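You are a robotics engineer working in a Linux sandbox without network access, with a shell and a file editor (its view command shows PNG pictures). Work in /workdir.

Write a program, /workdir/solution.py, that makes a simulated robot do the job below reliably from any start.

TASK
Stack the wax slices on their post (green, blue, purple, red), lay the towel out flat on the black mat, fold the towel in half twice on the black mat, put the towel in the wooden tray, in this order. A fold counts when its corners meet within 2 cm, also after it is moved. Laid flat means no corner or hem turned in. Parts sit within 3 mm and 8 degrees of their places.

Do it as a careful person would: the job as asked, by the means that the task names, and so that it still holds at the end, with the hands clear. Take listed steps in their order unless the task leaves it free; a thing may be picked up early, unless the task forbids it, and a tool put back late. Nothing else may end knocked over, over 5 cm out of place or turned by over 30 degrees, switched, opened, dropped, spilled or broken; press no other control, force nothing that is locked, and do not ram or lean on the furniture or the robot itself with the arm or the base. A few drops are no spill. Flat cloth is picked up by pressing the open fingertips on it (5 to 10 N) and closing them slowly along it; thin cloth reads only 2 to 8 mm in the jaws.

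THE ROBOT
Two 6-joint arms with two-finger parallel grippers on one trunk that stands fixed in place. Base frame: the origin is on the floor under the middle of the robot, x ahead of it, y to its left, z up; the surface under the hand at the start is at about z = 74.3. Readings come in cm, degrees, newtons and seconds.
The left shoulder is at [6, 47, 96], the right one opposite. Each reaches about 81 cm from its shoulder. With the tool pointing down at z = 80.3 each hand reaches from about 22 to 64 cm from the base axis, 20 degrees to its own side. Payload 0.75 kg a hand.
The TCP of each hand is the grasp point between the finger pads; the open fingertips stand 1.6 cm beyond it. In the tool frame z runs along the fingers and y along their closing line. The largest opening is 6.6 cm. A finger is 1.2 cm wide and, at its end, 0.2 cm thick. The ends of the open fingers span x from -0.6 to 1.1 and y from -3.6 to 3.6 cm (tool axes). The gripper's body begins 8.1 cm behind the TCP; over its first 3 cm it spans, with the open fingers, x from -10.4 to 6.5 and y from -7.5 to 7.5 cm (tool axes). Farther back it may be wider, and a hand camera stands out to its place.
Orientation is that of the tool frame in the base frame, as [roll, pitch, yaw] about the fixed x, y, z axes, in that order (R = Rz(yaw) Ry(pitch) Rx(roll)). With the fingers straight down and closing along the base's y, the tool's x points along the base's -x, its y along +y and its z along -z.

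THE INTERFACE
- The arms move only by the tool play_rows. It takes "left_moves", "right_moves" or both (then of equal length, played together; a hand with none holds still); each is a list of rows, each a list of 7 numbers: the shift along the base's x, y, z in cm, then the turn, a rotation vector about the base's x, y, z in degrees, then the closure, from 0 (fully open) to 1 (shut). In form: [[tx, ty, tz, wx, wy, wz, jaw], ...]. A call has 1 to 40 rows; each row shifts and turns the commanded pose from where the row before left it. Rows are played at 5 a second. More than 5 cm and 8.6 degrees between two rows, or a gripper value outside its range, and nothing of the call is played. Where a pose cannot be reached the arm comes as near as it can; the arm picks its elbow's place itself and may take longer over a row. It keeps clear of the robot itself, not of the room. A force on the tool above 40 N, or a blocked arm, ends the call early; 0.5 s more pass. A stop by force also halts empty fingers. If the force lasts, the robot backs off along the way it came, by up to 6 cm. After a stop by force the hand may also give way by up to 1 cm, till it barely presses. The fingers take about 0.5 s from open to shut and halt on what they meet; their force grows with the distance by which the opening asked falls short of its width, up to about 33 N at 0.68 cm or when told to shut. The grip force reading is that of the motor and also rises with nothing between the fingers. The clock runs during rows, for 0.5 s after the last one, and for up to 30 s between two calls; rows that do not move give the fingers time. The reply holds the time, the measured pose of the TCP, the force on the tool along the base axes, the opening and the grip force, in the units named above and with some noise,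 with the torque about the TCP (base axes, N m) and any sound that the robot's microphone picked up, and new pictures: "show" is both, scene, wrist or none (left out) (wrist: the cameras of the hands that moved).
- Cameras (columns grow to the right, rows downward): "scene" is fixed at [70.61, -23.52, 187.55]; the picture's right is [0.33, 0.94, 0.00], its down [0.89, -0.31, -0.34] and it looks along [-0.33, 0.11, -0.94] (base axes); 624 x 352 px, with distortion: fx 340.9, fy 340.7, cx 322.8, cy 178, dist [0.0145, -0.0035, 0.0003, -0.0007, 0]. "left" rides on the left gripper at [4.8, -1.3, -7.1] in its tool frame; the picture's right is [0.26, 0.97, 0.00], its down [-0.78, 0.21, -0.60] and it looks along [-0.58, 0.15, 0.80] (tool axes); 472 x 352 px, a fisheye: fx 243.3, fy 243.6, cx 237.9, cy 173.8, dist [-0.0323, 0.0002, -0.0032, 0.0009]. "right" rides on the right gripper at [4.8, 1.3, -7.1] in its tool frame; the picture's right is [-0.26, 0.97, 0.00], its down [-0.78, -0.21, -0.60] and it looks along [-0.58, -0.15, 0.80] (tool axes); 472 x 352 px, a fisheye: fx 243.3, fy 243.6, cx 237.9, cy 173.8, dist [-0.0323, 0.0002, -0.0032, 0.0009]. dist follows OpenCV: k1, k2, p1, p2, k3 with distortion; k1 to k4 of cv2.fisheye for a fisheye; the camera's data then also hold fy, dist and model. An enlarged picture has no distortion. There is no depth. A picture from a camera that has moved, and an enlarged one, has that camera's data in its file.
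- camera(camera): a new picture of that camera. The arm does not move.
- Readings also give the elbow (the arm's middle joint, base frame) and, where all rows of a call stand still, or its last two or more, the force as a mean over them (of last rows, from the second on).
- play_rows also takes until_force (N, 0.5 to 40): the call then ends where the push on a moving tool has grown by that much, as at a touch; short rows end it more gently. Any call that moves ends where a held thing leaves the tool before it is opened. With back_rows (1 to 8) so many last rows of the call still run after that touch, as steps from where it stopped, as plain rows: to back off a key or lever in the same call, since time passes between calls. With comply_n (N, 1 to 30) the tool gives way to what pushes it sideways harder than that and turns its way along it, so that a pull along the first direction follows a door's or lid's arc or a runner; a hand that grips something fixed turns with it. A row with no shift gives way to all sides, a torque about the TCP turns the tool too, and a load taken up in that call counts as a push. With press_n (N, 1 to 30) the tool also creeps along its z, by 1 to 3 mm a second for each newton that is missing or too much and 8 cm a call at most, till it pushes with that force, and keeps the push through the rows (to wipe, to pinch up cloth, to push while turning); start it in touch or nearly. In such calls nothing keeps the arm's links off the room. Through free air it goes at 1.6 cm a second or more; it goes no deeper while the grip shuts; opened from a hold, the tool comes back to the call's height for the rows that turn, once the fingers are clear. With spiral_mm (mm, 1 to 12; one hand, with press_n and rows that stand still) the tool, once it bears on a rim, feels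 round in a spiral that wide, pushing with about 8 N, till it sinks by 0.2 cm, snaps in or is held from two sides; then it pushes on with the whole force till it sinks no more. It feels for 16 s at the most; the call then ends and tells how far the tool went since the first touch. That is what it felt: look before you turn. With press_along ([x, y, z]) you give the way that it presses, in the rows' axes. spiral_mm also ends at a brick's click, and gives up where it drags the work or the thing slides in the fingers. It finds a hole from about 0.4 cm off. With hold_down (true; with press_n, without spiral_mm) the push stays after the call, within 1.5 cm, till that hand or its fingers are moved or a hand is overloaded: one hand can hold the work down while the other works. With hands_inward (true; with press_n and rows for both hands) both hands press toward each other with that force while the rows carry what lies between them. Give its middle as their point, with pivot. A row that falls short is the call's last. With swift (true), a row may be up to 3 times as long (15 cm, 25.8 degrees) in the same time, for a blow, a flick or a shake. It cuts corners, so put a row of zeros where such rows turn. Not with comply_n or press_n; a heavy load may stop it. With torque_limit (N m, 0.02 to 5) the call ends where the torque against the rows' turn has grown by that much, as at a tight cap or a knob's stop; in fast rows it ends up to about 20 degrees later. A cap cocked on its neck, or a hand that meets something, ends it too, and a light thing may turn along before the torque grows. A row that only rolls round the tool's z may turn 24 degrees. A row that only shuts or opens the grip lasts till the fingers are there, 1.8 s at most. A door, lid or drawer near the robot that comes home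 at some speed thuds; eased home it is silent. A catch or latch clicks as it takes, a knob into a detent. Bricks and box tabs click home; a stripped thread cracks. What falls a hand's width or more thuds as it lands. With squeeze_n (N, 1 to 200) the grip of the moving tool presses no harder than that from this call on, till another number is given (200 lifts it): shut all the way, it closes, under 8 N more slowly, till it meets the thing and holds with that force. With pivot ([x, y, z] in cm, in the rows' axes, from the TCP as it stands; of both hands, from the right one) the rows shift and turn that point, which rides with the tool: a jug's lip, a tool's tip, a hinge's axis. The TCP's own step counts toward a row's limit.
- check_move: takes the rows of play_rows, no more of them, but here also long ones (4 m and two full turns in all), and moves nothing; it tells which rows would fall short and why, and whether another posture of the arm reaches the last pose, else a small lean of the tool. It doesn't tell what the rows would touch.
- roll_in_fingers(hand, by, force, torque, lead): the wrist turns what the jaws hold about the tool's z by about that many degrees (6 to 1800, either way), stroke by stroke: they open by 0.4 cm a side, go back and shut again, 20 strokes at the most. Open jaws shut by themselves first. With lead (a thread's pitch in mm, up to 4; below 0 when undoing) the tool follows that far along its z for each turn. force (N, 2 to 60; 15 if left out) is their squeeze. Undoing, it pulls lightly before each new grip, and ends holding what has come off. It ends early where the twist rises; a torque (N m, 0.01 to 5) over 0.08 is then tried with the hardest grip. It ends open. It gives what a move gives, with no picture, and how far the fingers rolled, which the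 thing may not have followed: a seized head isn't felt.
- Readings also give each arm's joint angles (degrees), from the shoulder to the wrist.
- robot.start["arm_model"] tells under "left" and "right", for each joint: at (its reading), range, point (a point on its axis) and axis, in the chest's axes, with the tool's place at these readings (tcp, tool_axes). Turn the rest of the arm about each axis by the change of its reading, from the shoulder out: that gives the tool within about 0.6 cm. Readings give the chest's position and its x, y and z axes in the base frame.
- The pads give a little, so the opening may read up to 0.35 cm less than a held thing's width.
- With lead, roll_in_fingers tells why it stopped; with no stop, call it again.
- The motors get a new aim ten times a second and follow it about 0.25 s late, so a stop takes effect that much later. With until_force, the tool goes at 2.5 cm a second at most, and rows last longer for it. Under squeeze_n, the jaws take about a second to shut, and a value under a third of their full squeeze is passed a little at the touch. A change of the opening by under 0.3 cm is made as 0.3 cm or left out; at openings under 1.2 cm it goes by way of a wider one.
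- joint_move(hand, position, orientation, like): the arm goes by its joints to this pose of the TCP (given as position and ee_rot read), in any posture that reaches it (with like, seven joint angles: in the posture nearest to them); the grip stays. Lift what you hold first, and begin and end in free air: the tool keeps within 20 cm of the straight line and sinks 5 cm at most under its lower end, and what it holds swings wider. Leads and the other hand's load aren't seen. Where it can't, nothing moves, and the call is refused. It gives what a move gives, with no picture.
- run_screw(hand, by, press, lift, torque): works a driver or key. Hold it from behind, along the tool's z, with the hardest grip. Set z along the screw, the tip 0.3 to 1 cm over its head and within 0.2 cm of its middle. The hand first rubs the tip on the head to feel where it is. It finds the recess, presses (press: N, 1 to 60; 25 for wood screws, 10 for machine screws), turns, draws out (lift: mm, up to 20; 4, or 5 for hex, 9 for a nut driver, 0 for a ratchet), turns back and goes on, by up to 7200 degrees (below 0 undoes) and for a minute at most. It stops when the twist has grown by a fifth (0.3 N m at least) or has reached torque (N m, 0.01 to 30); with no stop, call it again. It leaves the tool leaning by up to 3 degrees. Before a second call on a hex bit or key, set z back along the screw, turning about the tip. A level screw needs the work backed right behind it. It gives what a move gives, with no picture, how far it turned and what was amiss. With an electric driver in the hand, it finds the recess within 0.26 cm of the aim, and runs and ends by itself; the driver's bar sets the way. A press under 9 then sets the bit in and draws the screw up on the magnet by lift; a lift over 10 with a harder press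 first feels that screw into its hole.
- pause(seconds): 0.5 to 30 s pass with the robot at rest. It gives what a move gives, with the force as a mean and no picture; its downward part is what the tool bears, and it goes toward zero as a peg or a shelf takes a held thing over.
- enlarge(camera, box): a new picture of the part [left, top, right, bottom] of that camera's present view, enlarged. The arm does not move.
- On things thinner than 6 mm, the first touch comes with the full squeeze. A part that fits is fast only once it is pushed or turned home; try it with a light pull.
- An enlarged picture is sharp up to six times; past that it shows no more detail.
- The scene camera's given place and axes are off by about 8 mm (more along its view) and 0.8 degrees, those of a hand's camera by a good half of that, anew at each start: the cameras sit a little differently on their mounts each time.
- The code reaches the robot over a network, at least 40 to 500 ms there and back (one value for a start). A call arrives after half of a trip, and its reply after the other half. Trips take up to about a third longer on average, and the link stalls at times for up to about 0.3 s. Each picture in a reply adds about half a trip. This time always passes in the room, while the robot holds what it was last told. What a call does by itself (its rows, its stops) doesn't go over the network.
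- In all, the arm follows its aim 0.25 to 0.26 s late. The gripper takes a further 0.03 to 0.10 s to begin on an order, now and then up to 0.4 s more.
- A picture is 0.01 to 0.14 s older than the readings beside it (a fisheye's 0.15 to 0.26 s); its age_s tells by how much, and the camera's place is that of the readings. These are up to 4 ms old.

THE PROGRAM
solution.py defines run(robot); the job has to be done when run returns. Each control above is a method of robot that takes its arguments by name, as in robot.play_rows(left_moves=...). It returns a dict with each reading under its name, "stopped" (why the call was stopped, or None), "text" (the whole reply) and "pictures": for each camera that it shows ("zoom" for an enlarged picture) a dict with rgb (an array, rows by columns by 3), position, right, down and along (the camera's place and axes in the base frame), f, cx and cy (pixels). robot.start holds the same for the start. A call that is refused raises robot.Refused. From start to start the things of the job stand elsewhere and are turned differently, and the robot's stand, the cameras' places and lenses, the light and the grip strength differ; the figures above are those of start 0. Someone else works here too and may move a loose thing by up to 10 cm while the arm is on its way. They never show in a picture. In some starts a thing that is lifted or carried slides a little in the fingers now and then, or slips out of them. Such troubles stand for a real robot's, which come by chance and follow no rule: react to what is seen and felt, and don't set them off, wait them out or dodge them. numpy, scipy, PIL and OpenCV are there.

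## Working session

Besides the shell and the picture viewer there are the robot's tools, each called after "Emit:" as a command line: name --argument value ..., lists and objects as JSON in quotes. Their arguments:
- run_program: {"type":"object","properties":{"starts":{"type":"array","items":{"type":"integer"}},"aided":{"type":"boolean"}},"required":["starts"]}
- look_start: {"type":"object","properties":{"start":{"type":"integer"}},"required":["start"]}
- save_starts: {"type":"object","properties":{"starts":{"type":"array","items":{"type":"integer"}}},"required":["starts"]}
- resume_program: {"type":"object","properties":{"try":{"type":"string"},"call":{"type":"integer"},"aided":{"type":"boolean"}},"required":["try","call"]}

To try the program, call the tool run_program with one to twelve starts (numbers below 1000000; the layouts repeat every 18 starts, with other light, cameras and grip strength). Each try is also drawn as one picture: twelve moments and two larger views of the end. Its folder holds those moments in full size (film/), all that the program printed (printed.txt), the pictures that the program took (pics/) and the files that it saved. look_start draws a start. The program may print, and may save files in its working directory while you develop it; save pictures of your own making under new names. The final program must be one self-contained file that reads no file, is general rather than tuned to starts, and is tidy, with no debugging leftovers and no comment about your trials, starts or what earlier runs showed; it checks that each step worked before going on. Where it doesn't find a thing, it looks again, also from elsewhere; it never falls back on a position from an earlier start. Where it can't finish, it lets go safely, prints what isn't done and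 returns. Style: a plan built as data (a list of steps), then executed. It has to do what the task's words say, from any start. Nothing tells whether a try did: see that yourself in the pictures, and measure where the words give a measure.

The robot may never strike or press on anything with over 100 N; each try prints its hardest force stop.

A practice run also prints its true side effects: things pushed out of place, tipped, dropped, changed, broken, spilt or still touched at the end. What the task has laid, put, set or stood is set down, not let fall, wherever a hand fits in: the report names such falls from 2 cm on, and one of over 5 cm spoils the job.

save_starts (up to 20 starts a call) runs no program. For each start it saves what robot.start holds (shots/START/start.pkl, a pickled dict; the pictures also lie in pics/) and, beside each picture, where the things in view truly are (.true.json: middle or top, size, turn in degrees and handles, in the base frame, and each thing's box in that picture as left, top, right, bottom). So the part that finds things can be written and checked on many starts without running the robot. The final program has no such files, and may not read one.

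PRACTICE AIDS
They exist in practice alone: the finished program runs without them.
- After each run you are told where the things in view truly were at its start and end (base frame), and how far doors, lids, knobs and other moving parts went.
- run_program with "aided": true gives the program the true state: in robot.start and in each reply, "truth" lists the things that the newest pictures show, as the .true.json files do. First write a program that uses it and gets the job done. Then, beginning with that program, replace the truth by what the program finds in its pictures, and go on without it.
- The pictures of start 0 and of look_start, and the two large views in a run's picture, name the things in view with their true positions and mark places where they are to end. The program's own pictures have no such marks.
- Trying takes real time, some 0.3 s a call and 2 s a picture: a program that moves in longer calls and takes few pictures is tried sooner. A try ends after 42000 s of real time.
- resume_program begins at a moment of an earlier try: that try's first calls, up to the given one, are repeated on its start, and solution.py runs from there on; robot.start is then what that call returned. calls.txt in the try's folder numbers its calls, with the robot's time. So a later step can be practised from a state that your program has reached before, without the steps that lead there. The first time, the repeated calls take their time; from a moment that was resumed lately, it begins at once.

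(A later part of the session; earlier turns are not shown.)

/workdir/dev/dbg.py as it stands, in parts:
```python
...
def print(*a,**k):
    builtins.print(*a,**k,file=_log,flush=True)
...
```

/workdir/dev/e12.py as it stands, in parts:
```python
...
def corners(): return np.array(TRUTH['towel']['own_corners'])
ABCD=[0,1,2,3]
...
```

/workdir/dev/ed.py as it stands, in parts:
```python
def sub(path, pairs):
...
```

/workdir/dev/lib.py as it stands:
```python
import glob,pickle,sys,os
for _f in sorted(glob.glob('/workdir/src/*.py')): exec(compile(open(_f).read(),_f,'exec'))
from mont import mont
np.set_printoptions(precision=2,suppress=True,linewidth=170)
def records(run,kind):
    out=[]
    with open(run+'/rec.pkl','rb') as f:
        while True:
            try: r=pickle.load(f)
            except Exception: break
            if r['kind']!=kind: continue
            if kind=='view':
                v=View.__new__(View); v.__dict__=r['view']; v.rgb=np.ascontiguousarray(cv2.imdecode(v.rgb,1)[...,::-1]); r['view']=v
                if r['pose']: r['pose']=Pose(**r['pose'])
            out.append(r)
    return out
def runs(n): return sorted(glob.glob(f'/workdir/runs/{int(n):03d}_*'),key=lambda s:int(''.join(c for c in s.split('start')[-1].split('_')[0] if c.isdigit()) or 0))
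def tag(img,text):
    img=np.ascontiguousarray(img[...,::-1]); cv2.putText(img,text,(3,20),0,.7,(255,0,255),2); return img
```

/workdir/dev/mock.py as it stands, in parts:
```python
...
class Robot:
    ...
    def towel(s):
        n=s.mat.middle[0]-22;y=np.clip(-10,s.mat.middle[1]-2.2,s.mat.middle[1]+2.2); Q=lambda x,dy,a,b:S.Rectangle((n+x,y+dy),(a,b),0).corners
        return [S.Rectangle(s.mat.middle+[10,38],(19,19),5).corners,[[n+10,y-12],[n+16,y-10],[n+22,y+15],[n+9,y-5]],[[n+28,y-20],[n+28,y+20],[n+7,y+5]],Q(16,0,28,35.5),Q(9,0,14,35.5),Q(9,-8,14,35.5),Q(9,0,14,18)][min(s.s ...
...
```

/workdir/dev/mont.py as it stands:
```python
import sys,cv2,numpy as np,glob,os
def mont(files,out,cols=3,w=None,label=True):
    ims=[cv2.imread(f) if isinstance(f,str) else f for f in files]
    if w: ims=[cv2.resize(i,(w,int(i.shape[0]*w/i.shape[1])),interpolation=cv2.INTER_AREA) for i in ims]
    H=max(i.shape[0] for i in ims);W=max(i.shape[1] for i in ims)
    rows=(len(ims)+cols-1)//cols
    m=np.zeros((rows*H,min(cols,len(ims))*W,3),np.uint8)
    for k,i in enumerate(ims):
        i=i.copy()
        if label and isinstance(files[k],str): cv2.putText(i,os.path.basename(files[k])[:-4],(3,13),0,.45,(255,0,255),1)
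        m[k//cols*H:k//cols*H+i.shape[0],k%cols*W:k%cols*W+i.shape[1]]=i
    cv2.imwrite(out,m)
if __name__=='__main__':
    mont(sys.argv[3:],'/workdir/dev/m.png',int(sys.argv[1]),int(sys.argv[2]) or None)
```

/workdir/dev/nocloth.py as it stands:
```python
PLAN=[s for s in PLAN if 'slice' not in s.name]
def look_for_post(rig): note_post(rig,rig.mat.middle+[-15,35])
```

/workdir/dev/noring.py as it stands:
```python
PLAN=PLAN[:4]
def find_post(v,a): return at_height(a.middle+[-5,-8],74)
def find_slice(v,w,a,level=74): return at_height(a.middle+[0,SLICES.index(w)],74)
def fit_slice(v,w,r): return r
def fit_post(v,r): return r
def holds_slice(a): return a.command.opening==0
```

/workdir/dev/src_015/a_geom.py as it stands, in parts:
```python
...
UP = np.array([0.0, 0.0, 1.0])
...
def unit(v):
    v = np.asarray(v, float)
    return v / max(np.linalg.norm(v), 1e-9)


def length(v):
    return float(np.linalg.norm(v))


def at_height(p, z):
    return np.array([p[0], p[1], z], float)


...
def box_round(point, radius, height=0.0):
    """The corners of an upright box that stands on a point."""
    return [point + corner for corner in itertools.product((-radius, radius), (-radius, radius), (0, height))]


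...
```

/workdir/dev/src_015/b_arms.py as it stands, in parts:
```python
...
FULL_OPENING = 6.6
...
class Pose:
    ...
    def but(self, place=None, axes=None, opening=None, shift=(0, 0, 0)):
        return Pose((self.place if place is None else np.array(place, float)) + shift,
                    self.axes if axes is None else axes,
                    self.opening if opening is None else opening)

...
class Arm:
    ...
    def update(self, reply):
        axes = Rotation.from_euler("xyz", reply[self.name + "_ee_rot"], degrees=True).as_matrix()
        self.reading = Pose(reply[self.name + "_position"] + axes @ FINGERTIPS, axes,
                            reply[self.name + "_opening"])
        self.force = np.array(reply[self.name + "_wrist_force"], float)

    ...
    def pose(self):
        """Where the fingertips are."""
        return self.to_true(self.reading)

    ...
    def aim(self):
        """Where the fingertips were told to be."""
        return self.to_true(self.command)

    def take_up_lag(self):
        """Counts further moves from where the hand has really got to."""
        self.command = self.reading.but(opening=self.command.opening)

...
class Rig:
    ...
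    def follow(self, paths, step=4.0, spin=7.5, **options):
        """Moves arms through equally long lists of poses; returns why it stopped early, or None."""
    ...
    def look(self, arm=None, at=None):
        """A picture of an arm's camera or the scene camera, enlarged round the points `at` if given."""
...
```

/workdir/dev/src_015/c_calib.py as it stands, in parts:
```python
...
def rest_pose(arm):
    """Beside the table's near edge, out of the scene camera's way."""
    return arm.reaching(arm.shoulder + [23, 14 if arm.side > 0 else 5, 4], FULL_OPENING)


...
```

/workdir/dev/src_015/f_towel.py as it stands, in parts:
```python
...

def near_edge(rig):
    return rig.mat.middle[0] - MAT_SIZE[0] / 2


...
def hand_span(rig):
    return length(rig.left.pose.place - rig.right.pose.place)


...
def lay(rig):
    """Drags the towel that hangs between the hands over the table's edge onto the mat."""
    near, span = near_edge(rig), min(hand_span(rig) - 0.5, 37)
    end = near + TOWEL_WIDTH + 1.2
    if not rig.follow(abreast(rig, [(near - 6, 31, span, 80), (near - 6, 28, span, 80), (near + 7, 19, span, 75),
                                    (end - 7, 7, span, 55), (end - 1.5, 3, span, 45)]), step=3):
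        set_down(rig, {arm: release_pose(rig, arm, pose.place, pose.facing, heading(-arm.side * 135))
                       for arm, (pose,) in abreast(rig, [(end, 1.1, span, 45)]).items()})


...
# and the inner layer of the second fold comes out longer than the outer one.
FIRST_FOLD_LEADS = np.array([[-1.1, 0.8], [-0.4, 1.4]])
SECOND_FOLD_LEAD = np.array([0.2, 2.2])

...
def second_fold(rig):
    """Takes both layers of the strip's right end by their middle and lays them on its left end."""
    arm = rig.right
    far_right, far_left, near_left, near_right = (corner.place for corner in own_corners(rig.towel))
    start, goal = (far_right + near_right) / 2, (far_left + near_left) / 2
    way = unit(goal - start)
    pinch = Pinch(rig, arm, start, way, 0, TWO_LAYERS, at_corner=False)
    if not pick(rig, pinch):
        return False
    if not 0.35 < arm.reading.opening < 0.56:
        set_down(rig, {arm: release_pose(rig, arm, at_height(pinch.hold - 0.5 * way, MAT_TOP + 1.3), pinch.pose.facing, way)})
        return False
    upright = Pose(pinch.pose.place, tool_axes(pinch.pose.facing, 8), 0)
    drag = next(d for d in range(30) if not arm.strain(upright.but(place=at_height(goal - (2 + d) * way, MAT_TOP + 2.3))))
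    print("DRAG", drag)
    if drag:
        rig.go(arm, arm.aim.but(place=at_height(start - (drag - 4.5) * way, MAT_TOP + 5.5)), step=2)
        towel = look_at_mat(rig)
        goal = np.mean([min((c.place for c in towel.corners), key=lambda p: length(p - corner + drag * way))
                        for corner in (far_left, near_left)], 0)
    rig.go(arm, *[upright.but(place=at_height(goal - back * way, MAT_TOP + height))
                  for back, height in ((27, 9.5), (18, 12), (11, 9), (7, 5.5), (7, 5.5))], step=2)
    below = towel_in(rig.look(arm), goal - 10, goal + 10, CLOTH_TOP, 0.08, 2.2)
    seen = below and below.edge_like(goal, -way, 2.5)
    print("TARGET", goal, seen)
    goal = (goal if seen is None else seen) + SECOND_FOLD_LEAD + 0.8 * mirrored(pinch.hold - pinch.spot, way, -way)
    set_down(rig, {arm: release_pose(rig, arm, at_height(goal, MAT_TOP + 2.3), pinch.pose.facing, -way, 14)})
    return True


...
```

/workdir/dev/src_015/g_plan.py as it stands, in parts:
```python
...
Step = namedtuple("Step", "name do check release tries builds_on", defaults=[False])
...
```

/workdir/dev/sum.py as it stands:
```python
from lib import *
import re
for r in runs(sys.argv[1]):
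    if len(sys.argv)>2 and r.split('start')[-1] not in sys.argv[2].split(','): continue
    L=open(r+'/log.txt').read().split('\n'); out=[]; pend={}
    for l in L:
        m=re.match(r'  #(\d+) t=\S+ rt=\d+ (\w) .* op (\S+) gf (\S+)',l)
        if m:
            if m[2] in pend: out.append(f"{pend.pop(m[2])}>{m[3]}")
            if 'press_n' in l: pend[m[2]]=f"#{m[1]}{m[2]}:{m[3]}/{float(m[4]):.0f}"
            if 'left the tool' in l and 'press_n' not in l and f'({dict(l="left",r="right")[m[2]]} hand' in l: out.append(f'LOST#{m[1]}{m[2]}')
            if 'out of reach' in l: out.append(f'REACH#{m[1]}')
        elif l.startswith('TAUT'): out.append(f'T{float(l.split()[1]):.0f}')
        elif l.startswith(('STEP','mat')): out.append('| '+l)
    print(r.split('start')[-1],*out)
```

View /workdir/dev/m.png

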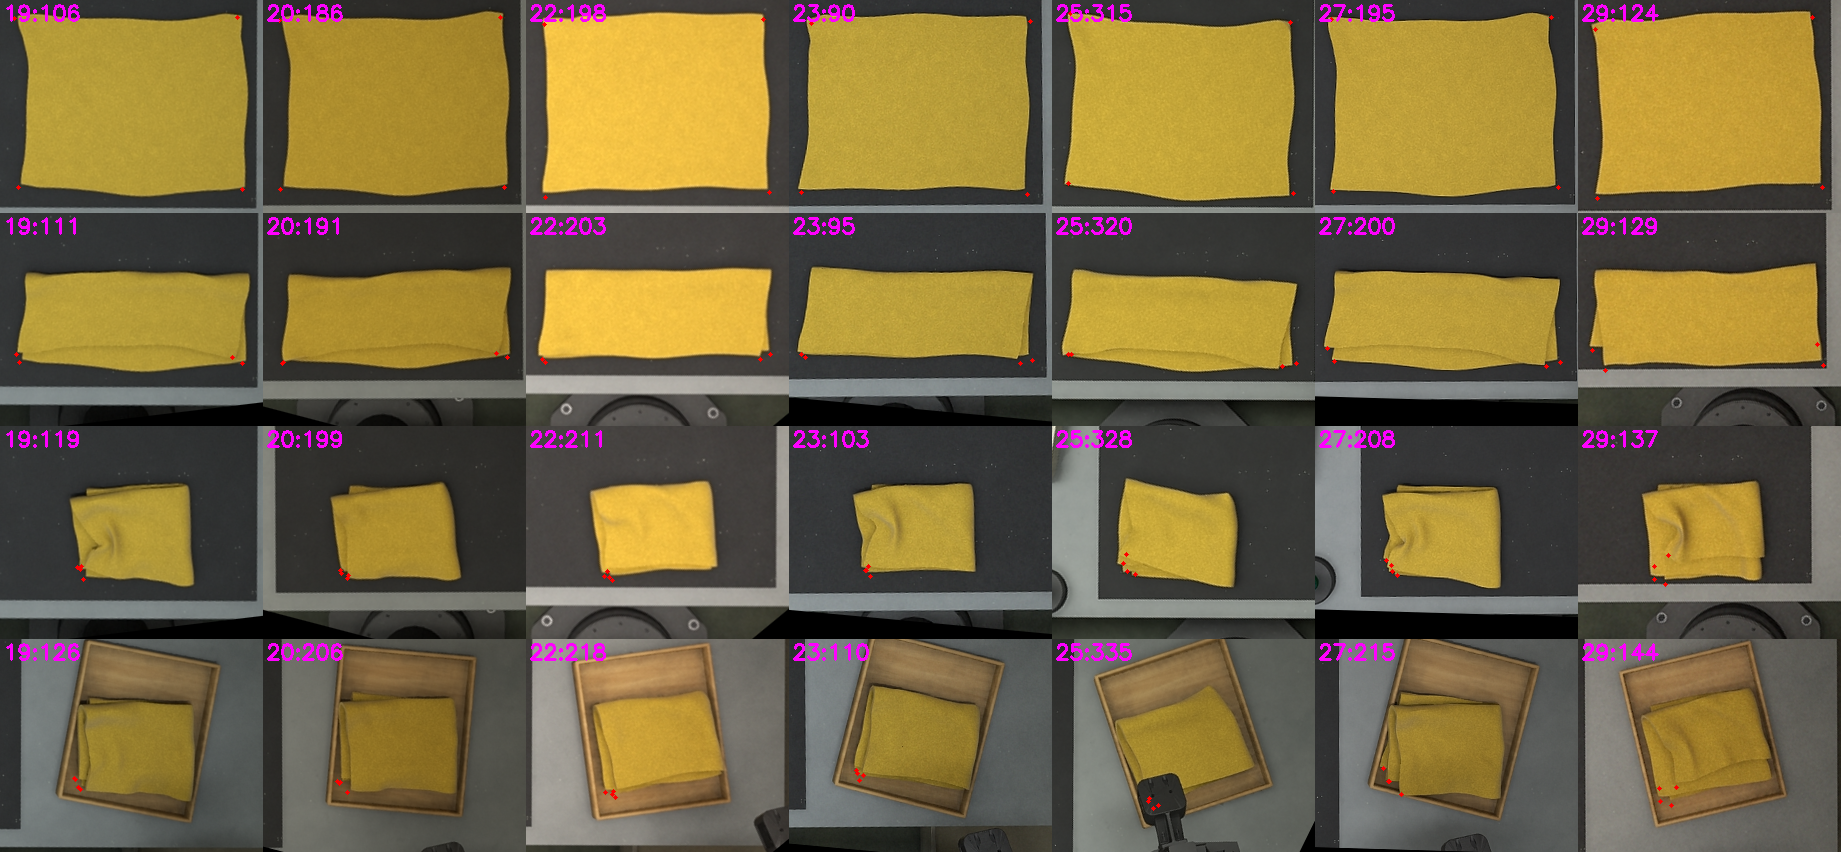

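```bash
cd /workdir/dev; python3 -W ignore sum.py 15 19,20,22,23,25,27,29 | sed -E 's/^([0-9]+) .*STEP lay the towel out flat/\1/; s/STEP [a-z ]*//g'; for s in 19 22 23 25; do echo == $s; tac ../runs/015_start$s/log.txt | grep -m1 -B8 -A5 TAUT | tac | sed -E 's/ t=\S+ rt=\S+//' | cut -c1-150; done; echo == 29;  sed -n '/STEP fold the towel once/,/DID fold/p' ../runs/015_start29/log.txt | sed -E 's/ t=\S+ rt=\S+//; s/err \[[^]]*\]//' | cut -c1-140 | tail -19
```

```text
19 #190l:0.37/5>0.19 #199r:0.22/33>0.22 T42 #214r:0.41/33>0.41 #222l:0.22/33>0.22 T38 #236l:0.25/33>0.25 #236r:0.28/32>0.26 T29 #251l:0.24/33>0.24 #251r:0.24/33>0.24 T34 | #266l:0.25/33>0.24 #266r:0.28/33>0.25 | #286r:0.41/33>0.41 | #308r:0.83/32>0.82
20 #358l:1.1/32>0.65 #367r:0.23/33>0.23 T41 #381l:0.27/32>0.27 #381r:0.76/33>0.42 T32 #395l:0.23/34>0.23 #395r:0.27/33>0.27 T29 #410l:0.23/33>0.23 #410r:0.23/33>0.23 T34 | #425l:0.23/33>0.23 #425r:0.27/33>0.27 | #445r:0.42/34>0.42 | #467r:0.72/33>0.72
22 #387l:0.14/4>0.0 LOST#388l #397l:0.28/33>0.24 LOST#399l #409l:0.69/17>0.68 #418r:0.24/33>0.24 T40 #432l:0.39/34>0.36 #432r:0.24/33>0.24 REACH#434 REACH#434 T29 | #449l:0.23/33>0.22 #449r:0.26/34>0.25 | #469r:0.43/33>0.42 | #491r:0.79/29>0.76
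23 #150l:0.48/33>0.48 #159r:0.24/33>0.24 T42 #173l:0.0/26>0.0 #173r:0.22/33>0.22 #179l:0.24/33>0.22 LOST#181l #190l:0.24/33>0.24 T41 #204l:0.24/33>0.24 #204r:0.26/33>0.26 REACH#206 REACH#206 T33 #219l:0.24/33>0.24 #219r:0.24/33>0.24 T35 #233l:0.24/33>0.24 #233r:0.24/33>0.24 T34 | #248l:0.26/33>0.24 #248r:0.28/33>0.26 | #268r:0.4/33>0.42 | #290r:0.8/26>0.8
25 #627l:1.12/32>0.62 #636r:0.37/33>0.37 T40 #650l:0.25/33>0.22 #650r:0.34/33>0.34 T31 #665l:0.22/33>0.22 #665r:0.28/32>0.28 T33 | #680l:0.19/33>0.15 #680r:0.28/33>0.28 | #700r:0.4/33>0.4 | #722r:0.78/16>0.78
27 #390l:0.39/32>0.26 #399r:0.27/32>0.26 T42 #413l:0.24/32>0.24 #413r:0.27/32>0.27 REACH#415 REACH#415 T34 | #429l:0.24/32>0.24 #429r:0.27/32>0.26 | #449r:0.44/32>0.44 | #471r:0.83/27>0.8
29 #204l:0.45/10>0.35 #213r:0.24/33>0.24 T41 #227l:0.21/33>0.17 #227r:0.24/33>0.24 LOST#229l #237l:0.24/32>0.24 T41 #251l:0.24/33>0.24 #251r:0.24/33>0.24 T33 #266l:0.32/33>0.32 #274r:0.21/33>0.21 T36 #288l:0.0/26>0.0 #288r:0.1/33>0.1 #294l:0.53/33>0.53 T32 LOST#298r #305r:0.49/33>0.45 T32 #319l:0.24/32>0.24 #319r:0.24/33>0.24 T34 | #334l:0.24/33>0.24 #334r:0.38/33>0.38 | #354r:0.38/33>0.38 | #376r:0.8/30>0.8
== 19
  #253 l n=17 at [ 37.57  11.7  109.55] f=-79 l=18 err [ 0.78 -1.06  0.33  1.83 -1.06  0.82] F [ 7.5 -8.   4.3] op 0.24 gf 33.2  
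  #253 r n=17 at [ 37.7  -17.13 109.77] f=79 l=18 err [ 0.84  1.22  0.46 -1.84 -0.72 -0.66] F [7.7 5.7 3.6] op 0.23 gf 33.0  
  #254 l n=12 at [ 36.42  14.33 109.84] f=-82 l=20 err [-0.32 -4.46  0.57  0.39 -1.18 -1.53] F [-5.5  3.9 -4.5] op 0.24 gf 33.2 {'until_force': 6} ["s
  #254 r n=12 at [ 36.51 -19.73 109.9 ] f=82 l=20 err [-0.43  4.61  0.59 -0.47 -0.13  1.72] F [-6.1 -2.  -5.7] op 0.23 gf 32.6 {'until_force': 6} ["st
PULL 31.04550260570992 34.06707900454449
TAUT 34.06707900454449
  #255 l n=21 at [58.8  13.97 76.98] f=-45 l=15 err [-0.71 -0.   -0.29  0.92  0.29 -0.3 ] F [-11.1   5.3   3.1] op 0.23 gf 33.3  
  #255 r n=21 at [ 58.71 -19.64  77.03] f=46 l=9 err [-0.82 -0.06 -0.27 -1.19  0.25  0.51] F [-13.3  -5.    1.3] op 0.23 gf 32.9  
  #256 l n=4 at [61.31 13.98 75.58] f=-44 l=28 err [ 0.3  -0.02  0.17 -0.15 -0.3   0.86] F [-4.5  0.3  3. ] op 0.23 gf 32.8  
  #256 r n=4 at [ 61.16 -19.46  75.37] f=32 l=18 err [ 0.13  0.13 -0.03 -0.69  0.06 -0.4 ] F [-15.4  -5.    3.6] op 0.23 gf 33.2  
  #257 l n=10 at [60.66 16.18 83.21] f=-44 l=26 err [ 0.15  0.45 -2.02  0.71  1.86  0.79] F [ 0.  -0.1 -4.7] op 6.58 gf 0.0  
  #257 r n=10 at [ 61.12 -21.15  83.41] f=31 l=18 err [ 0.36 -0.3  -2.07 -0.98  1.55 -1.11] F [-1.4 -0.5 -4.2] op 6.6 gf 0.0  
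  #258 l n=14 at [ 29.85  60.93 100.19] f=32 l=1 err [ 0.87 -0.06  0.2   0.7   0.34  1.16] F [ 0.2 -0.4 -3.8] op 6.58 gf 0.0  
  #258 r n=14 at [ 30.51 -42.12 100.72] f=11 l=1 err [ 1.5  -0.11  0.72 -0.33 -1.17 -0.82] F [5.2 1.6 1.5] op 6.6 gf 0.0  
== 22
  #436 r n=17 at [ 36.38 -16.75 110.77] f=82 l=22 err [-0.77  6.7   1.42  1.87 -0.94  1.83] F [-4.8 -1.7 -3.6] op 0.24 gf 32.9 {'until_force': 6} ["st
PULL 26.0392104360123 29.502808417866888
  #437 l n=15 at [ 35.84  12.64 109.45] f=-82 l=20 err [-1.35 -6.58  0.1   0.08  0.65 -2.61] F [ 0.2 -0.3 -0.6] op 0.31 gf 33.0 {'until_force': 6} ["s
  #437 r n=15 at [ 36.25 -16.56 110.8 ] f=82 l=23 err [-0.89  6.89  1.45  2.04 -1.15  2.25] F [-0.7  1.3  1.1] op 0.24 gf 32.6 {'until_force': 6} ["st
PULL 26.0392104360123 29.23042755366778
TAUT 29.23042755366778
  #438 l n=21 at [59.01 11.87 77.5 ] f=-46 l=20 err [-0.94 -0.4   0.17  0.85 -0.35 -1.14] F [-2.7  0.2  2. ] op 0.3 gf 33.6  
  #438 r n=21 at [ 58.85 -16.35  76.9 ] f=46 l=13 err [-1.1   0.08 -0.4  -0.82  0.38  0.88] F [-11.3  -5.4   1.7] op 0.24 gf 32.8  
  #439 l n=5 at [61.06 12.07 75.31] f=-44 l=37 err [-0.39 -0.23 -0.1   0.3   1.08  0.74] F [-13.    3.2   6. ] op 0.3 gf 33.1  
  #439 r n=5 at [ 61.49 -16.1   75.23] f=31 l=27 err [ 0.05  0.33 -0.18 -0.51  0.55 -0.81] F [-13.3  -3.8   3.2] op 0.24 gf 32.6  
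  #440 l n=10 at [60.83 15.12 83.03] f=-42 l=36 err [ 0.03  0.45 -2.22  0.82  2.59  1.51] F [ 1.8 -0.4 -3.7] op 6.6 gf 0.0  
  #440 r n=10 at [ 61.18 -18.6   83.69] f=30 l=27 err [ 0.15 -0.34 -1.89 -0.8   1.97 -1.35] F [ 0.   1.  -4.2] op 6.6 gf 0.1  
  #441 l n=14 at [29.75 61.19 99.86] f=33 l=1 err [ 0.7   0.2  -0.15  0.4   0.64  1.49] F [-0.7  0.5 -3.6] op 6.6 gf 0.1  
  #441 r n=14 at [ 30.27 -42.29 100.89] f=11 l=1 err [ 1.26 -0.3   0.88 -0.31 -0.93 -0.98] F [4.8 2.5 2.6] op 6.6 gf 0.0  
== 23
  #235 l n=16 at [ 37.84   7.79 109.85] f=-79 l=19 err [ 0.69 -1.28  0.54  1.65 -1.16  1.01] F [  8.3 -10.7   6.4] op 0.24 gf 33.7  
  #235 r n=16 at [ 37.98 -21.42 109.55] f=80 l=19 err [ 0.88  0.97  0.25 -1.14 -0.54 -0.51] F [5.6 4.  2.3] op 0.24 gf 32.9  
  #236 l n=12 at [ 36.64  10.15 110.13] f=-81 l=20 err [-0.57 -4.68  0.82  0.13 -0.79 -1.35] F [-7.3  5.6 -6.5] op 0.22 gf 33.1 {'until_force': 6} ["s
  #236 r n=12 at [ 37.01 -23.74 109.84] f=82 l=21 err [-0.04  4.39  0.5   0.46 -0.83  1.74] F [-1.4  0.9 -1. ] op 0.24 gf 33.4 {'until_force': 6} ["st
PULL 31.46473308461084 33.88410414422674
TAUT 33.88410414422674
  #237 l n=21 at [59.31  9.97 77.56] f=-45 l=24 err [-0.52 -0.04  0.26  0.96 -0.4  -0.43] F [ 1.2 -2.3  1.6] op 0.22 gf 32.9  
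  #237 r n=21 at [ 59.18 -23.38  76.65] f=46 l=5 err [-0.64 -0.02 -0.63 -1.02  0.39  0.65] F [-10.6  -3.5   2.1] op 0.24 gf 32.8  
  #238 l n=5 at [60.97  9.75 75.26] f=-31 l=33 err [-0.36 -0.26 -0.14  0.41  0.77  0.42] F [-9.3  3.5  5.3] op 0.22 gf 32.6  
  #238 r n=5 at [ 61.47 -23.33  75.6 ] f=44 l=21 err [ 0.15  0.03  0.19 -0.32  0.33 -1.01] F [-2.7  0.1  1. ] op 0.24 gf 32.9  
  #239 l n=10 at [60.38 12.63 82.91] f=-30 l=32 err [-0.05  0.58 -2.48  1.02  2.16  1.4 ] F [ 4.1 -1.8 -4.1] op 6.6 gf 0.1  
  #239 r n=10 at [ 61.23 -25.15  83.71] f=44 l=20 err [ 0.02 -0.35 -1.69 -0.65  2.15 -0.97] F [ 1.1  0.4 -4.6] op 6.6 gf 0.2  
  #240 l n=15 at [29.54 61.09 99.97] f=33 l=1 err [ 0.54  0.09 -0.03 -0.05  0.62  1.46] F [ 0.3 -0.9 -3.7] op 6.6 gf 0.0  
  #240 r n=15 at [ 30.03 -42.24 100.84] f=12 l=1 err [ 1.04 -0.23  0.83 -0.66 -0.63 -0.45] F [4.4 1.3 1.3] op 6.6 gf 0.2  
== 25
  #667 l n=16 at [ 32.     4.38 109.74] f=-79 l=20 err [ 0.72 -1.33  0.38  0.8  -0.9   0.54] F [  5.8 -10.6   5.2] op 0.22 gf 33.3  
  #667 r n=16 at [ 32.11 -24.91 109.56] f=80 l=19 err [ 0.88  0.89  0.32 -1.44 -1.26  0.02] F [4.8 4.4 4. ] op 0.28 gf 32.7  
  #668 l n=12 at [ 30.92   6.42 110.  ] f=-81 l=20 err [-0.39 -5.    0.65 -0.11 -0.43 -1.59] F [ 0.  -2.5 -0.7] op 0.22 gf 33.1 {'until_force': 6} ["s
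  #668 r n=12 at [ 31.3  -26.82 109.91] f=82 l=20 err [ 0.13  4.84  0.65  0.62 -0.91  2.02] F [-2.8  1.2 -1. ] op 0.28 gf 33.1 {'until_force': 6} ["st
PULL 31.486480914396857 33.24490193675912
TAUT 33.24490193675912
  #669 l n=21 at [53.18  6.45 77.24] f=-46 l=16 err [-0.79  0.07 -0.08  0.62 -0.06 -0.57] F [-6.4  2.9  3.5] op 0.22 gf 32.6  
  #669 r n=21 at [ 53.25 -26.28  76.95] f=45 l=1 err [-0.7   0.09 -0.34 -1.    0.62  0.3 ] F [-9.2 -4.   1.1] op 0.28 gf 33.4  
  #670 l n=5 at [55.47  6.22 75.26] f=-43 l=35 err [-0.03 -0.18 -0.14  0.83  0.68  0.92] F [-12.7   4.1   4.6] op 0.22 gf 33.1  
  #670 r n=5 at [ 55.61 -26.54  75.39] f=44 l=29 err [ 0.17 -0.17 -0.01 -0.65  0.24 -0.61] F [-14.2  -2.4   2.7] op 0.28 gf 33.1  
  #671 l n=10 at [55.65  9.12 83.37] f=-42 l=35 err [ 0.14  0.37 -2.34  1.2   2.29  1.29] F [ 0.4  1.  -4.5] op 6.57 gf 0.1  
  #671 r n=10 at [ 56.5  -28.36  84.08] f=44 l=29 err [ 0.1  -0.29 -1.86 -0.78  1.78 -0.52] F [-0.9  0.4 -4.9] op 6.6 gf 0.1  
  #672 l n=15 at [ 29.84  60.86 100.32] f=32 l=1 err [ 0.82 -0.14  0.31  0.53  0.25  1.02] F [-4.1 -1.9 -3.1] op 6.57 gf 0.0  
  #672 r n=15 at [ 30.31 -42.43 100.4 ] f=12 l=1 err [ 1.3  -0.38  0.42 -0.59 -0.41 -0.76] F [5.3 0.1 1.7] op 6.6 gf 0.0  
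== 29
  #333 l n=2 at [67.66 14.53 75.13] f=-36 l=39  F [-15.    6.6   8.6] op 3.99 gf 0.1  
  #333 r n=2 at [ 67.94 -18.03  75.21] f=9 l=36  F [-15.7  -7.9  10.8] op 3.99 gf 0.1  
  #334 l n=7 at [67.46 13.37 75.18] f=-36 l=40  F [ 2.2  1.6 10.9] op 0.24 gf 33.2 {'press_n': 8, 'press_along': [0, 0, -1], 'squeeze_n': 30
  #334 r n=7 at [ 68.26 -16.8   75.25] f=10 l=37  F [-14.8  -8.6  13. ] op 0.38 gf 32.8 {'press_n': 8, 'press_along': [0, 0, -1], 'squeeze_n
  #335 l n=3 at [66.43 13.22 76.46] f=-36 l=38  F [13.8 -5.9 -5.1] op 0.24 gf 32.9 {'squeeze_n': 200} 
  #335 r n=3 at [ 67.62 -16.68  77.04] f=9 l=35  F [11.6  5.9 -5.6] op 0.38 gf 33.3 {'squeeze_n': 200} 
HOLD 0 left [-1.57 -2.53] [-0.59 -0.81] 0.24
HOLD 0 right [-1.56  2.7 ] [-0.16  0.99] 0.38
  #336 l n=22 at [43.85 13.34 80.09] f=-125 l=18  F [ 6.9 -9.2 -3.2] op 0.24 gf 33.1  
  #336 r n=22 at [ 45.6  -15.53  80.01] f=-215 l=19  F [ 7.3  8.1 -2.9] op 0.35 gf 33.2  
  #337 view 127 left [[40.4, 15.3, 74.9], [43.2, 13.8, 81.4], [44.6, -15.0, 79.1], [41.5, -20.6, 75.3]] 0.46 81.4
TARGET [39.79 15.67] [40.75 15.19]
  #338 view 128 right [[40.4, 15.3, 74.9], [43.2, 13.8, 81.4], [44.6, -15.0, 79.1], [41.5, -20.6, 75.3]] 0.46 81.4
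TARGET [ 41.74 -20.57] [ 41.55 -20.01]
  #339 l n=6 at [40.89 13.21 76.76] f=-139 l=30  F [ 3.8 -7.9 -1. ] op 0.24 gf 33.1  
  #339 r n=6 at [ 43.15 -16.04  76.78] f=-196 l=22  F [6.5 8.4 1.8] op 0.35 gf 33.2  
  #340 l n=10 at [40.5  16.04 85.84] f=-138 l=29  F [-1.4  0.1 -5. ] op 6.54 gf 0.0  
  #340 r n=10 at [ 42.14 -18.14  85.9 ] f=-195 l=21  F [-0.6  0.9 -3.8] op 6.61 gf 0.1  
DID fold the towel once True
```

```bash
cd /workdir/dev; cat > t_f1.py <<'EOF'
from lib import *
import re
num=lambda s:np.array(re.findall(r'-?\d+\.?\d*',s),float)
for r in runs(sys.argv[1]):
    L=open(r+'/log.txt').read().split('\n'); on=False
    for l in L:
        if l.startswith('ABCD'): o=list(map(int,l.split()[1:]))
        if m:=re.search(r' view \d+ \w+ (\[\[.*\]\])',l): c=np.array(eval(m[1]))
        if l.startswith(('STEP fold the towel once','STEP first')): on=True; c0=c[o]; T=[]; H={}; P={'l':[],'r':[]}; Co={}
        if not on: continue
        if l.startswith('TARGET'): T.append(num(l)[-2:]); mid=c[o]
        if l.startswith('CORRECT'): Co[l.split()[1][0]]=num(l)[-2:]
        if l.startswith('HOLD'): H[l.split()[2][0]]=num(l)[1:3]
        if m:=re.match(r'  #\d+ t=\S+ rt=\d+ (\w) n=\d+ at (\[.*?\]) f=(\S+) l=(\S+)',l): P[m[1]].append((num(m[2]),int(m[3]),int(m[4])))
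        if l.startswith('OFFSETS'):
            on=False; e=c[o]
            for i,(a,lo,up) in enumerate((('l',0,1),('r',3,2))):
                bias=T[i]-mid[lo,:2]; rel=P[a][-3]; hold=P[a][-4]; pin=P[a][-6]
                print(r[-2:],a,'res',(e[up]-e[lo])[:2],'lowmoved',(e[lo]-mid[lo])[:2],'bias',bias.round(1),'hand-low',(rel[0][:2]-T[i]).round(1),'z%.1f'%rel[0][2],rel[1:],'corner-hand',(e[up,:2]-rel[0][:2]+bias).round(1),'held',(mid[up]-hold[0]+[*bias,0]).round(1),'pin',pin[1:],(pin[0][:2]-Co[a]).round(1))
EOF
python3 -W ignore t_f1.py 15; python3 -W ignore t_f1.py 13
```

```text
19 l res [1.4 0.6] lowmoved [0. 0.] bias [ 0.4 -1. ] hand-low [ 0.5 -1.4] z77.0 (-144, 22) corner-hand [0.9 2. ] held [0.1 0.  0.2] pin (-37, 26) [-0.6 -2. ]
19 r res [0.9 1.6] lowmoved [0. 0.] bias [ 0.2 -0.2] hand-low [1.4 3.5] z76.9 (-221, 24) corner-hand [-0.5 -1.9] held [ 0.2 -0.3  0.4] pin (45, 22) [-0.7  1.8]
20 l res [-0.1  0.2] lowmoved [0. 0.] bias [ 0.2 -0.7] hand-low [ 0.6 -1.4] z76.8 (-142, 22) corner-hand [-0.7  1.6] held [-0.2 -0.1 -0.3] pin (-37, 34) [-0.7 -1.8]
20 r res [0.6 1.7] lowmoved [0.1 0. ] bias [ 0.  -0.1] hand-low [1.8 3.8] z76.7 (-221, 24) corner-hand [-1.1 -2.1] held [-0.  -0.   0.3] pin (47, 19) [-0.6  1.6]
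22 l res [0.5 0.5] lowmoved [0. 0.] bias [ 0.4 -0.1] hand-low [ 1.2 -1.3] z76.9 (-138, 24) corner-hand [-0.8  1.8] held [-0.4 -0.2  0.3] pin (-42, 22) [-0.5 -1.3]
22 r res [-0.8  1.6] lowmoved [0. 0.] bias [0.3 0.4] hand-low [1.6 3.4] z77.0 (-224, 22) corner-hand [-2.4 -1.8] held [-0.4  0.2  0.1] pin (44, 26) [-0.7  1.7]
23 l res [0.5 0.6] lowmoved [0. 0.] bias [0.1 0.1] hand-low [ 0.7 -1.2] z76.8 (-142, 22) corner-hand [-0.2  1.8] held [-0.7  0.1  1.2] pin (-37, 34) [-0.5 -1.9]
23 r res [-0.5  1.9] lowmoved [0. 0.] bias [0.3 0.9] hand-low [1.8 2.9] z76.6 (-228, 23) corner-hand [-2.3 -1. ] held [-0.6  0.5  0.5] pin (45, 16) [-0.7  1.6]
25 l res [0.  0.6] lowmoved [0.1 0. ] bias [-0.7  0.4] hand-low [ 0.7 -1.4] z76.7 (-143, 22) corner-hand [-0.6  2. ] held [-0.3 -0.3 -0.6] pin (-42, 26) [-1.1 -1.9]
25 r res [-0.5  2.2] lowmoved [0. 0.] bias [-0.4  0.6] hand-low [2.  3.6] z76.2 (-221, 17) corner-hand [-2.5 -1.4] held [-0.4 -0.1  1.3] pin (50, 5) [-1.4  1.5]
27 l res [2.  1.1] lowmoved [0. 0.] bias [-0.1  0.1] hand-low [ 0.8 -1.5] z77.2 (-141, 30) corner-hand [1.2 2.6] held [-0.1 -0.3 -0.2] pin (-40, 23) [-0.5 -1.4]
27 r res [-0.7  2.2] lowmoved [0. 0.] bias [-0.   0.7] hand-low [1.8 3.3] z76.3 (-222, 17) corner-hand [-2.5 -1.1] held [-0.5  0.1  1.3] pin (46, 5) [-1.3  1.6]
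29 l res [-3.1 -2.1] lowmoved [0. 0.] bias [ 0.4 -0.1] hand-low [ 0.1 -2. ] z76.8 (-139, 30) corner-hand [-3.2 -0.1] held [-0.3  0.3  1.3] pin (-36, 40) [-0.6 -2.1]
29 r res [-3.3 -1. ] lowmoved [-0.1 -0.1] bias [0.  0.6] hand-low [1.6 4. ] z76.8 (-196, 22) corner-hand [-5.  -5.1] held [-1.   1.1 -0.9] pin (10, 37) [-0.9  2. ]
t0 l res [ 1.2 -0.8] lowmoved [0. 0.] bias [-0.1  0.2] hand-low [ 1.7 -2.4] z77.0 (-141, 22) corner-hand [-0.5  1.6] held [-0.2  0.1  0.8] pin (-41, 22) [-0.9 -2.1]
t0 r res [0.1 1.3] lowmoved [-0.1  0. ] bias [0.3 0.8] hand-low [2. 3.] z76.4 (-211, 21) corner-hand [-2.  -1.7] held [-0.7  0.2  1.2] pin (54, 5) [-1.6  1.3]
t1 l res [ 0.8 -0.3] lowmoved [0. 0.] bias [ 0.3 -0.9] hand-low [ 1.7 -2.7] z77.4 (-149, 22) corner-hand [-0.9  2.4] held [-0.2  0.4  1.5] pin (-33, 24) [-1.2 -2.3]
t1 r res [0.1 1.3] lowmoved [0. 0.] bias [ 0.2 -0.2] hand-low [1.8 3.3] z76.8 (-221, 24) corner-hand [-1.7 -2. ] held [-0.1  0.3  0.4] pin (39, 24) [-0.6  1.8]
t2 l res [ 1.9 -0.2] lowmoved [0. 0.] bias [ 0.1 -0.6] hand-low [ 1.6 -2. ] z76.5 (-143, 21) corner-hand [0.3 1.8] held [-0.5 -0.1  1.2] pin (-44, 36) [-0.6 -1.7]
t2 r res [0.6 1.9] lowmoved [0. 0.] bias [ 0.  -0.3] hand-low [2.  3.4] z76.9 (-223, 23) corner-hand [-1.4 -1.5] held [-0.1 -0.1  0.1] pin (44, 16) [-0.7  1.2]
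t4 l res [ 0.  -0.8] lowmoved [0. 0.] bias [ 0.2 -0.3] hand-low [ 2.  -2.2] z76.9 (-139, 23) corner-hand [-2.   1.4] held [-0.8 -0.6  1.1] pin (-41, 24) [-0.7 -2. ]
t4 r res [0.2 0.9] lowmoved [0. 0.] bias [0.4 0.1] hand-low [2.1 3.2] z76.9 (-212, 22) corner-hand [-1.9 -2.3] held [-0.7  0.3  0.4] pin (38, 26) [-0.7  1.8]
t6 l res [3.  0.1] lowmoved [0. 0.] bias [-0.2 -0.4] hand-low [ 1.9 -2. ] z77.0 (-144, 23) corner-hand [1.1 2.1] held [-0.2 -0.1  0.9] pin (-45, 22) [-1.2 -1.9]
t6 r res [0.5 1.9] lowmoved [0. 0.] bias [-0.  -0.1] hand-low [2.3 3.8] z76.6 (-223, 15) corner-hand [-1.8 -1.9] held [ 0.2 -0.4  0.1] pin (52, 5) [-1.6  1.3]
t8 l res [ 0.8 -0.6] lowmoved [0. 0.] bias [ 0.2 -0.1] hand-low [ 2.1 -2.5] z76.9 (-141, 24) corner-hand [-1.3  1.9] held [0.1 0.5 0.5] pin (-39, 12) [-0.9 -1.9]
t8 r res [-1.4  0.5] lowmoved [-0.1 -0.1] bias [0.1 0.2] hand-low [2.1 3.1] z76.8 (-237, 22) corner-hand [-3.6 -2.7] held [-0.5  0.8  0.8] pin (43, 10) [-1.2  1.9]
t9 l res [-1.3  0.4] lowmoved [0. 0.] bias [-1.1  0.5] hand-low [ 2.2 -2.6] z76.8 (-144, 23) corner-hand [-3.5  3. ] held [-1.6 -0.   1.5] pin (-43, 23) [-0.9 -2. ]
t9 r res [-1.8  2. ] lowmoved [0. 0.] bias [0.4 0.4] hand-low [2.1 3.4] z76.6 (-225, 27) corner-hand [-3.9 -1.4] held [-0.6  0.4  1.2] pin (44, 5) [-1.4  1.8]
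11 l res [ 0.9 -1. ] lowmoved [0. 0.] bias [-0.  -0.1] hand-low [ 1.5 -2.9] z76.5 (-144, 30) corner-hand [-0.6  1.9] held [-0.4 -0.2 -0.1] pin (-38, 45) [-0.4 -2. ]
11 r res [0.1 1.4] lowmoved [0. 0.] bias [0.2 0.6] hand-low [2. 3.] z76.4 (-214, 21) corner-hand [-1.9 -1.6] held [-0.7  0.4  1.1] pin (33, 32) [-0.9  1.8]
13 l res [ 1.  -0.7] lowmoved [0.  0.1] bias [ 0.3 -0. ] hand-low [ 2.1 -2. ] z76.7 (-139, 23) corner-hand [-1.1  1.4] held [-0.3  0.1  1.2] pin (-43, 15) [-0.6 -1.4]
13 r res [0.1 0.7] lowmoved [0. 0.] bias [0.5 0.4] hand-low [2.1 3.1] z76.9 (-237, 22) corner-hand [-2.  -2.4] held [-0.4  0.6  1. ] pin (44, 11) [-1.1  1.9]
16 l res [3.4 0.9] lowmoved [0. 0.] bias [ 0.2 -0.3] hand-low [ 1.8 -2.5] z77.2 (-144, 30) corner-hand [1.6 3.4] held [-0.2 -0.4 -0. ] pin (-46, 34) [-0.9 -1.8]
16 r res [0.4 1.8] lowmoved [0. 0.] bias [-0.2 -0. ] hand-low [2.2 2.9] z76.2 (-219, 16) corner-hand [-1.8 -1.1] held [-0.2  0.1  0.5] pin (52, 5) [-1.6  1.3]
```

```bash
cd /workdir/dev; python3 - <<'EOF'
from ed import sub
sub('f_towel.py',[("min(hand_span(rig) - 0.5, 37)","min(hand_span(rig) + TENSION, 37)"),
("def near_edge(rig):","TENSION = 1.0       # how much farther apart than just taut the soft arms are sent\n\n\ndef near_edge(rig):"),
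("    start, goal = (far_right + near_right) / 2, (far_left + near_left) / 2\n",
 "    start, goal = (near + HOLD_FROM_CORNER * unit(far - near) for near, far in ((near_right, far_right), (near_left, far_left)))\n"),
('''        goal = np.mean([min((c.place for c in towel.corners), key=lambda p: length(p - corner + drag * way))
                        for corner in (far_left, near_left)], 0)
''','''        far, near = (min((c.place for c in towel.corners), key=lambda p: length(p - corner + drag * way))
                     for corner in (far_left, near_left))
        goal = near + HOLD_FROM_CORNER * unit(far - near)
'''),
("SECOND_FOLD_LEAD = np.array([0.2, 2.2])","SECOND_FOLD_LEAD = np.array([0.0, 1.2])\nHOLD_FROM_CORNER = 7.0"),
("[[-1.1, 0.8], [-0.4, 1.4]]","[[0.0, 0.3], [0.0, 1.2]]")])
sub('c_calib.py',[("[23, 14 if arm.side > 0 else 5, 4]","([23, 14, 4] if arm.side > 0 else [21, 5, 2])")])
EOF
cat > e13.py <<'EOF'
# release variants, three cycles; use after e12.py
import sys,random
INSPECT=False
VAR=dict(n=-1)
_release_pose,_set_down,_lay_flat=release_pose,set_down,lay_flat
def release_pose(rig,arm,place,facing,inward,best_tilt=28):
    p=_release_pose(rig,arm,place,facing,inward,best_tilt); p.inward=inward; return p
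def track(rig,arms,label):
    for arm in list(arms)[:1]: rig.look(arm)
    print('TRACK',label,corners()[ABCD].tolist(),[a.pose.place.round(2).tolist() for a in arms])
def set_down(rig,poses,widest=FULL_OPENING):
    by=sys._getframe(1).f_code.co_name
    if by=='lay': return _set_down(rig,poses,widest)
    if by=='put_in_tray': track(rig,poses,'dragged'); return _set_down(rig,poses,widest)
    v=VAR[by]
    for h in (0.9,0):
        for arm in poses: arm.take_up_lag()
        rig.follow({arm:[p.but(shift=h*UP)]*2 for arm,p in poses.items()},step=1.3)
    print('GOAL',[p.place.round(2).tolist() for p in poses.values()]); track(rig,poses,'down')
    inner={arm:np.sign(p.axes[:2,1]@p.inward)*p.axes[:,1] for arm,p in poses.items()}
    if v=='pin':
        rig.follow({arm:[p]*2+[p.but(opening=o,shift=-min(o+.6,5.6)/2*inner[arm]) for o in (0,1.3,2,2.6,3.2,3.8,4.4,5,5.6,5.6)] for arm,p in poses.items()},press_n=2,press_along=[0,0,-1])
    elif v=='still':
        rig.follow({arm:[p.but(opening=o,shift=-min(o+.6,5.6)/2*inner[arm]+.4*UP) for o in (0,1.3,2,2.6,3.2,3.8,4.4,5,5.6,5.6)] for arm,p in poses.items()})
    elif v=='narrow':
        rig.follow({arm:[p.but(opening=2.2,shift=.6*UP)]*3 for arm,p in poses.items()})
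    else:
        rig.follow({arm:[p.but(opening=o,shift=(.5+o/2*abs(p.axes[2,1]))*UP) for o in (1.8,3.4,5,6.6,6.6)] for arm,p in poses.items()})
    track(rig,poses,'open')
    rig.follow({arm:[arm.aim.but(shift=h*UP,opening=max(arm.aim.opening,min(2*h-1,6.6))) for h in (1,2,3,4,4)] for arm in poses})
    track(rig,poses,'up')
    rig.follow({arm:[arm.aim.but(shift=6*UP,opening=FULL_OPENING)] for arm in poses},step=2)
_pick=pick
def pick(rig,*p):
    ok=_pick(rig,*p)
    if ok and sys._getframe(1).f_code.co_name in('second_fold','put_in_tray'): track(rig,[p[0].arm],'picked')
    return ok
def choose(rig):
    global TENSION,HOLD_FROM_CORNER
    VAR['n']+=1; k=VAR.setdefault('k',int(abs(rig.lenses['scene'].position[0])*100))+VAR['n']; R=('pin','still','narrow','wide'); r=random.Random(k)
    VAR.update(first_fold=R[k%4],second_fold=R[(k+VAR['k']//4)%4]); TENSION=r.choice((0.5,1.6)); HOLD_FROM_CORNER=r.choice((4.2,7.0))
    print('VARIANT',VAR['first_fold'],VAR['second_fold'],TENSION,HOLD_FROM_CORNER); return True
def zoomed(step):
    def check(rig):
        ok=step.check(rig); A,B,C,D=corners()[ABCD]
        if ok and 'flat' not in step.name:
            for p in ((A,D) if 'once' in step.name else (A,)): rig.look(at=box_round(at_height(p,75.3),7))
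        return ok
    return step._replace(check=check)
PLAN=PLAN[:6]+([Step('choose',choose,lambda rig:True,let_go,1)]+[zoomed(s) for s in PLAN[6:]])*3
_attempt=attempt
def attempt(rig,*a):
    return time.time()-_t0<6000 and _attempt(rig,*a)
EOF
./build.sh dev/e12.py dev/e13.py dev/nocloth.py; python3 -W ignore mock.py 16; grep -E "VARIANT|TRACK|CHECK" /tmp/mock/log.txt | cut -c1-100 | head -14;  ./build.sh dev/e12.py dev/noring.py; python3 -W ignore mock.py 0; grep -E "DOWN|SEE|SEAT|DID" /tmp/mock/log.txt | head -12; ./build.sh dev/e12.py dev/e13.py
```

```text
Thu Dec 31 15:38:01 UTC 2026
16 done 6 202.0
CHECK find the black mat True
CHECK find the tray, the post and the towel True
VARIANT wide narrow 0.5 4.2
CHECK lay the towel out flat True
TRACK down [[28.5, 4.9, 74.6], [28.5, 4.9, 74.6], [28.5, -30.6, 74.6], [28.5, -30.6, 74.6]] [[32.78,
TRACK open [[28.5, 4.9, 74.6], [28.5, 4.9, 74.6], [28.5, -30.6, 74.6], [28.5, -30.6, 74.6]] [[32.78,
TRACK up [[28.5, 4.9, 74.6], [28.5, 4.9, 74.6], [28.5, -30.6, 74.6], [28.5, -30.6, 74.6]] [[32.76, 2
CHECK fold the towel once True
TRACK picked [[28.5, -3.1, 74.6], [28.5, -3.1, 74.6], [28.5, -38.6, 74.6], [28.5, -38.6, 74.6]] [[34
TRACK down [[28.5, -3.1, 74.6], [28.5, -3.1, 74.6], [28.5, -38.6, 74.6], [28.5, -38.6, 74.6]] [[34.5
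TRACK open [[28.5, -3.8, 74.6], [28.5, -3.8, 74.6], [28.5, -21.8, 74.6], [28.5, -21.8, 74.6]] [[34.5
TRACK up [[28.5, -3.8, 74.6], [28.5, -3.8, 74.6], [28.5, -21.8, 74.6], [28.5, -21.8, 74.6]] [[34.55,
CHECK fold the towel again True
CHECK fold the towel again True
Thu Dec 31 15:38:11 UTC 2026
0 done 1 206.8
DID find the black mat True
DID find the tray, the post and the towel True
SEAT green [37.06 18.74 74.  ] None
SEE green [37.06 18.74 87.19] [37.06 18.74 74.  ] [-0.    0.   13.19]
SEE green [37.06 18.74 84.59] [37.06 18.74 74.  ] [-0.    0.   10.59]
DOWN green 8.4 [-0.    0.    8.38]
DOWN green 6.2 [-0.    0.    6.17]
DOWN green 4.0 [-0.    0.    3.97]
DOWN green 1.8 [-0.    0.    1.76]
DID stack the green slice True
SEAT green [37.06 18.74 74.  ] None
SEAT green [37.06 18.74 74.  ] None
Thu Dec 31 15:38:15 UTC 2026
```

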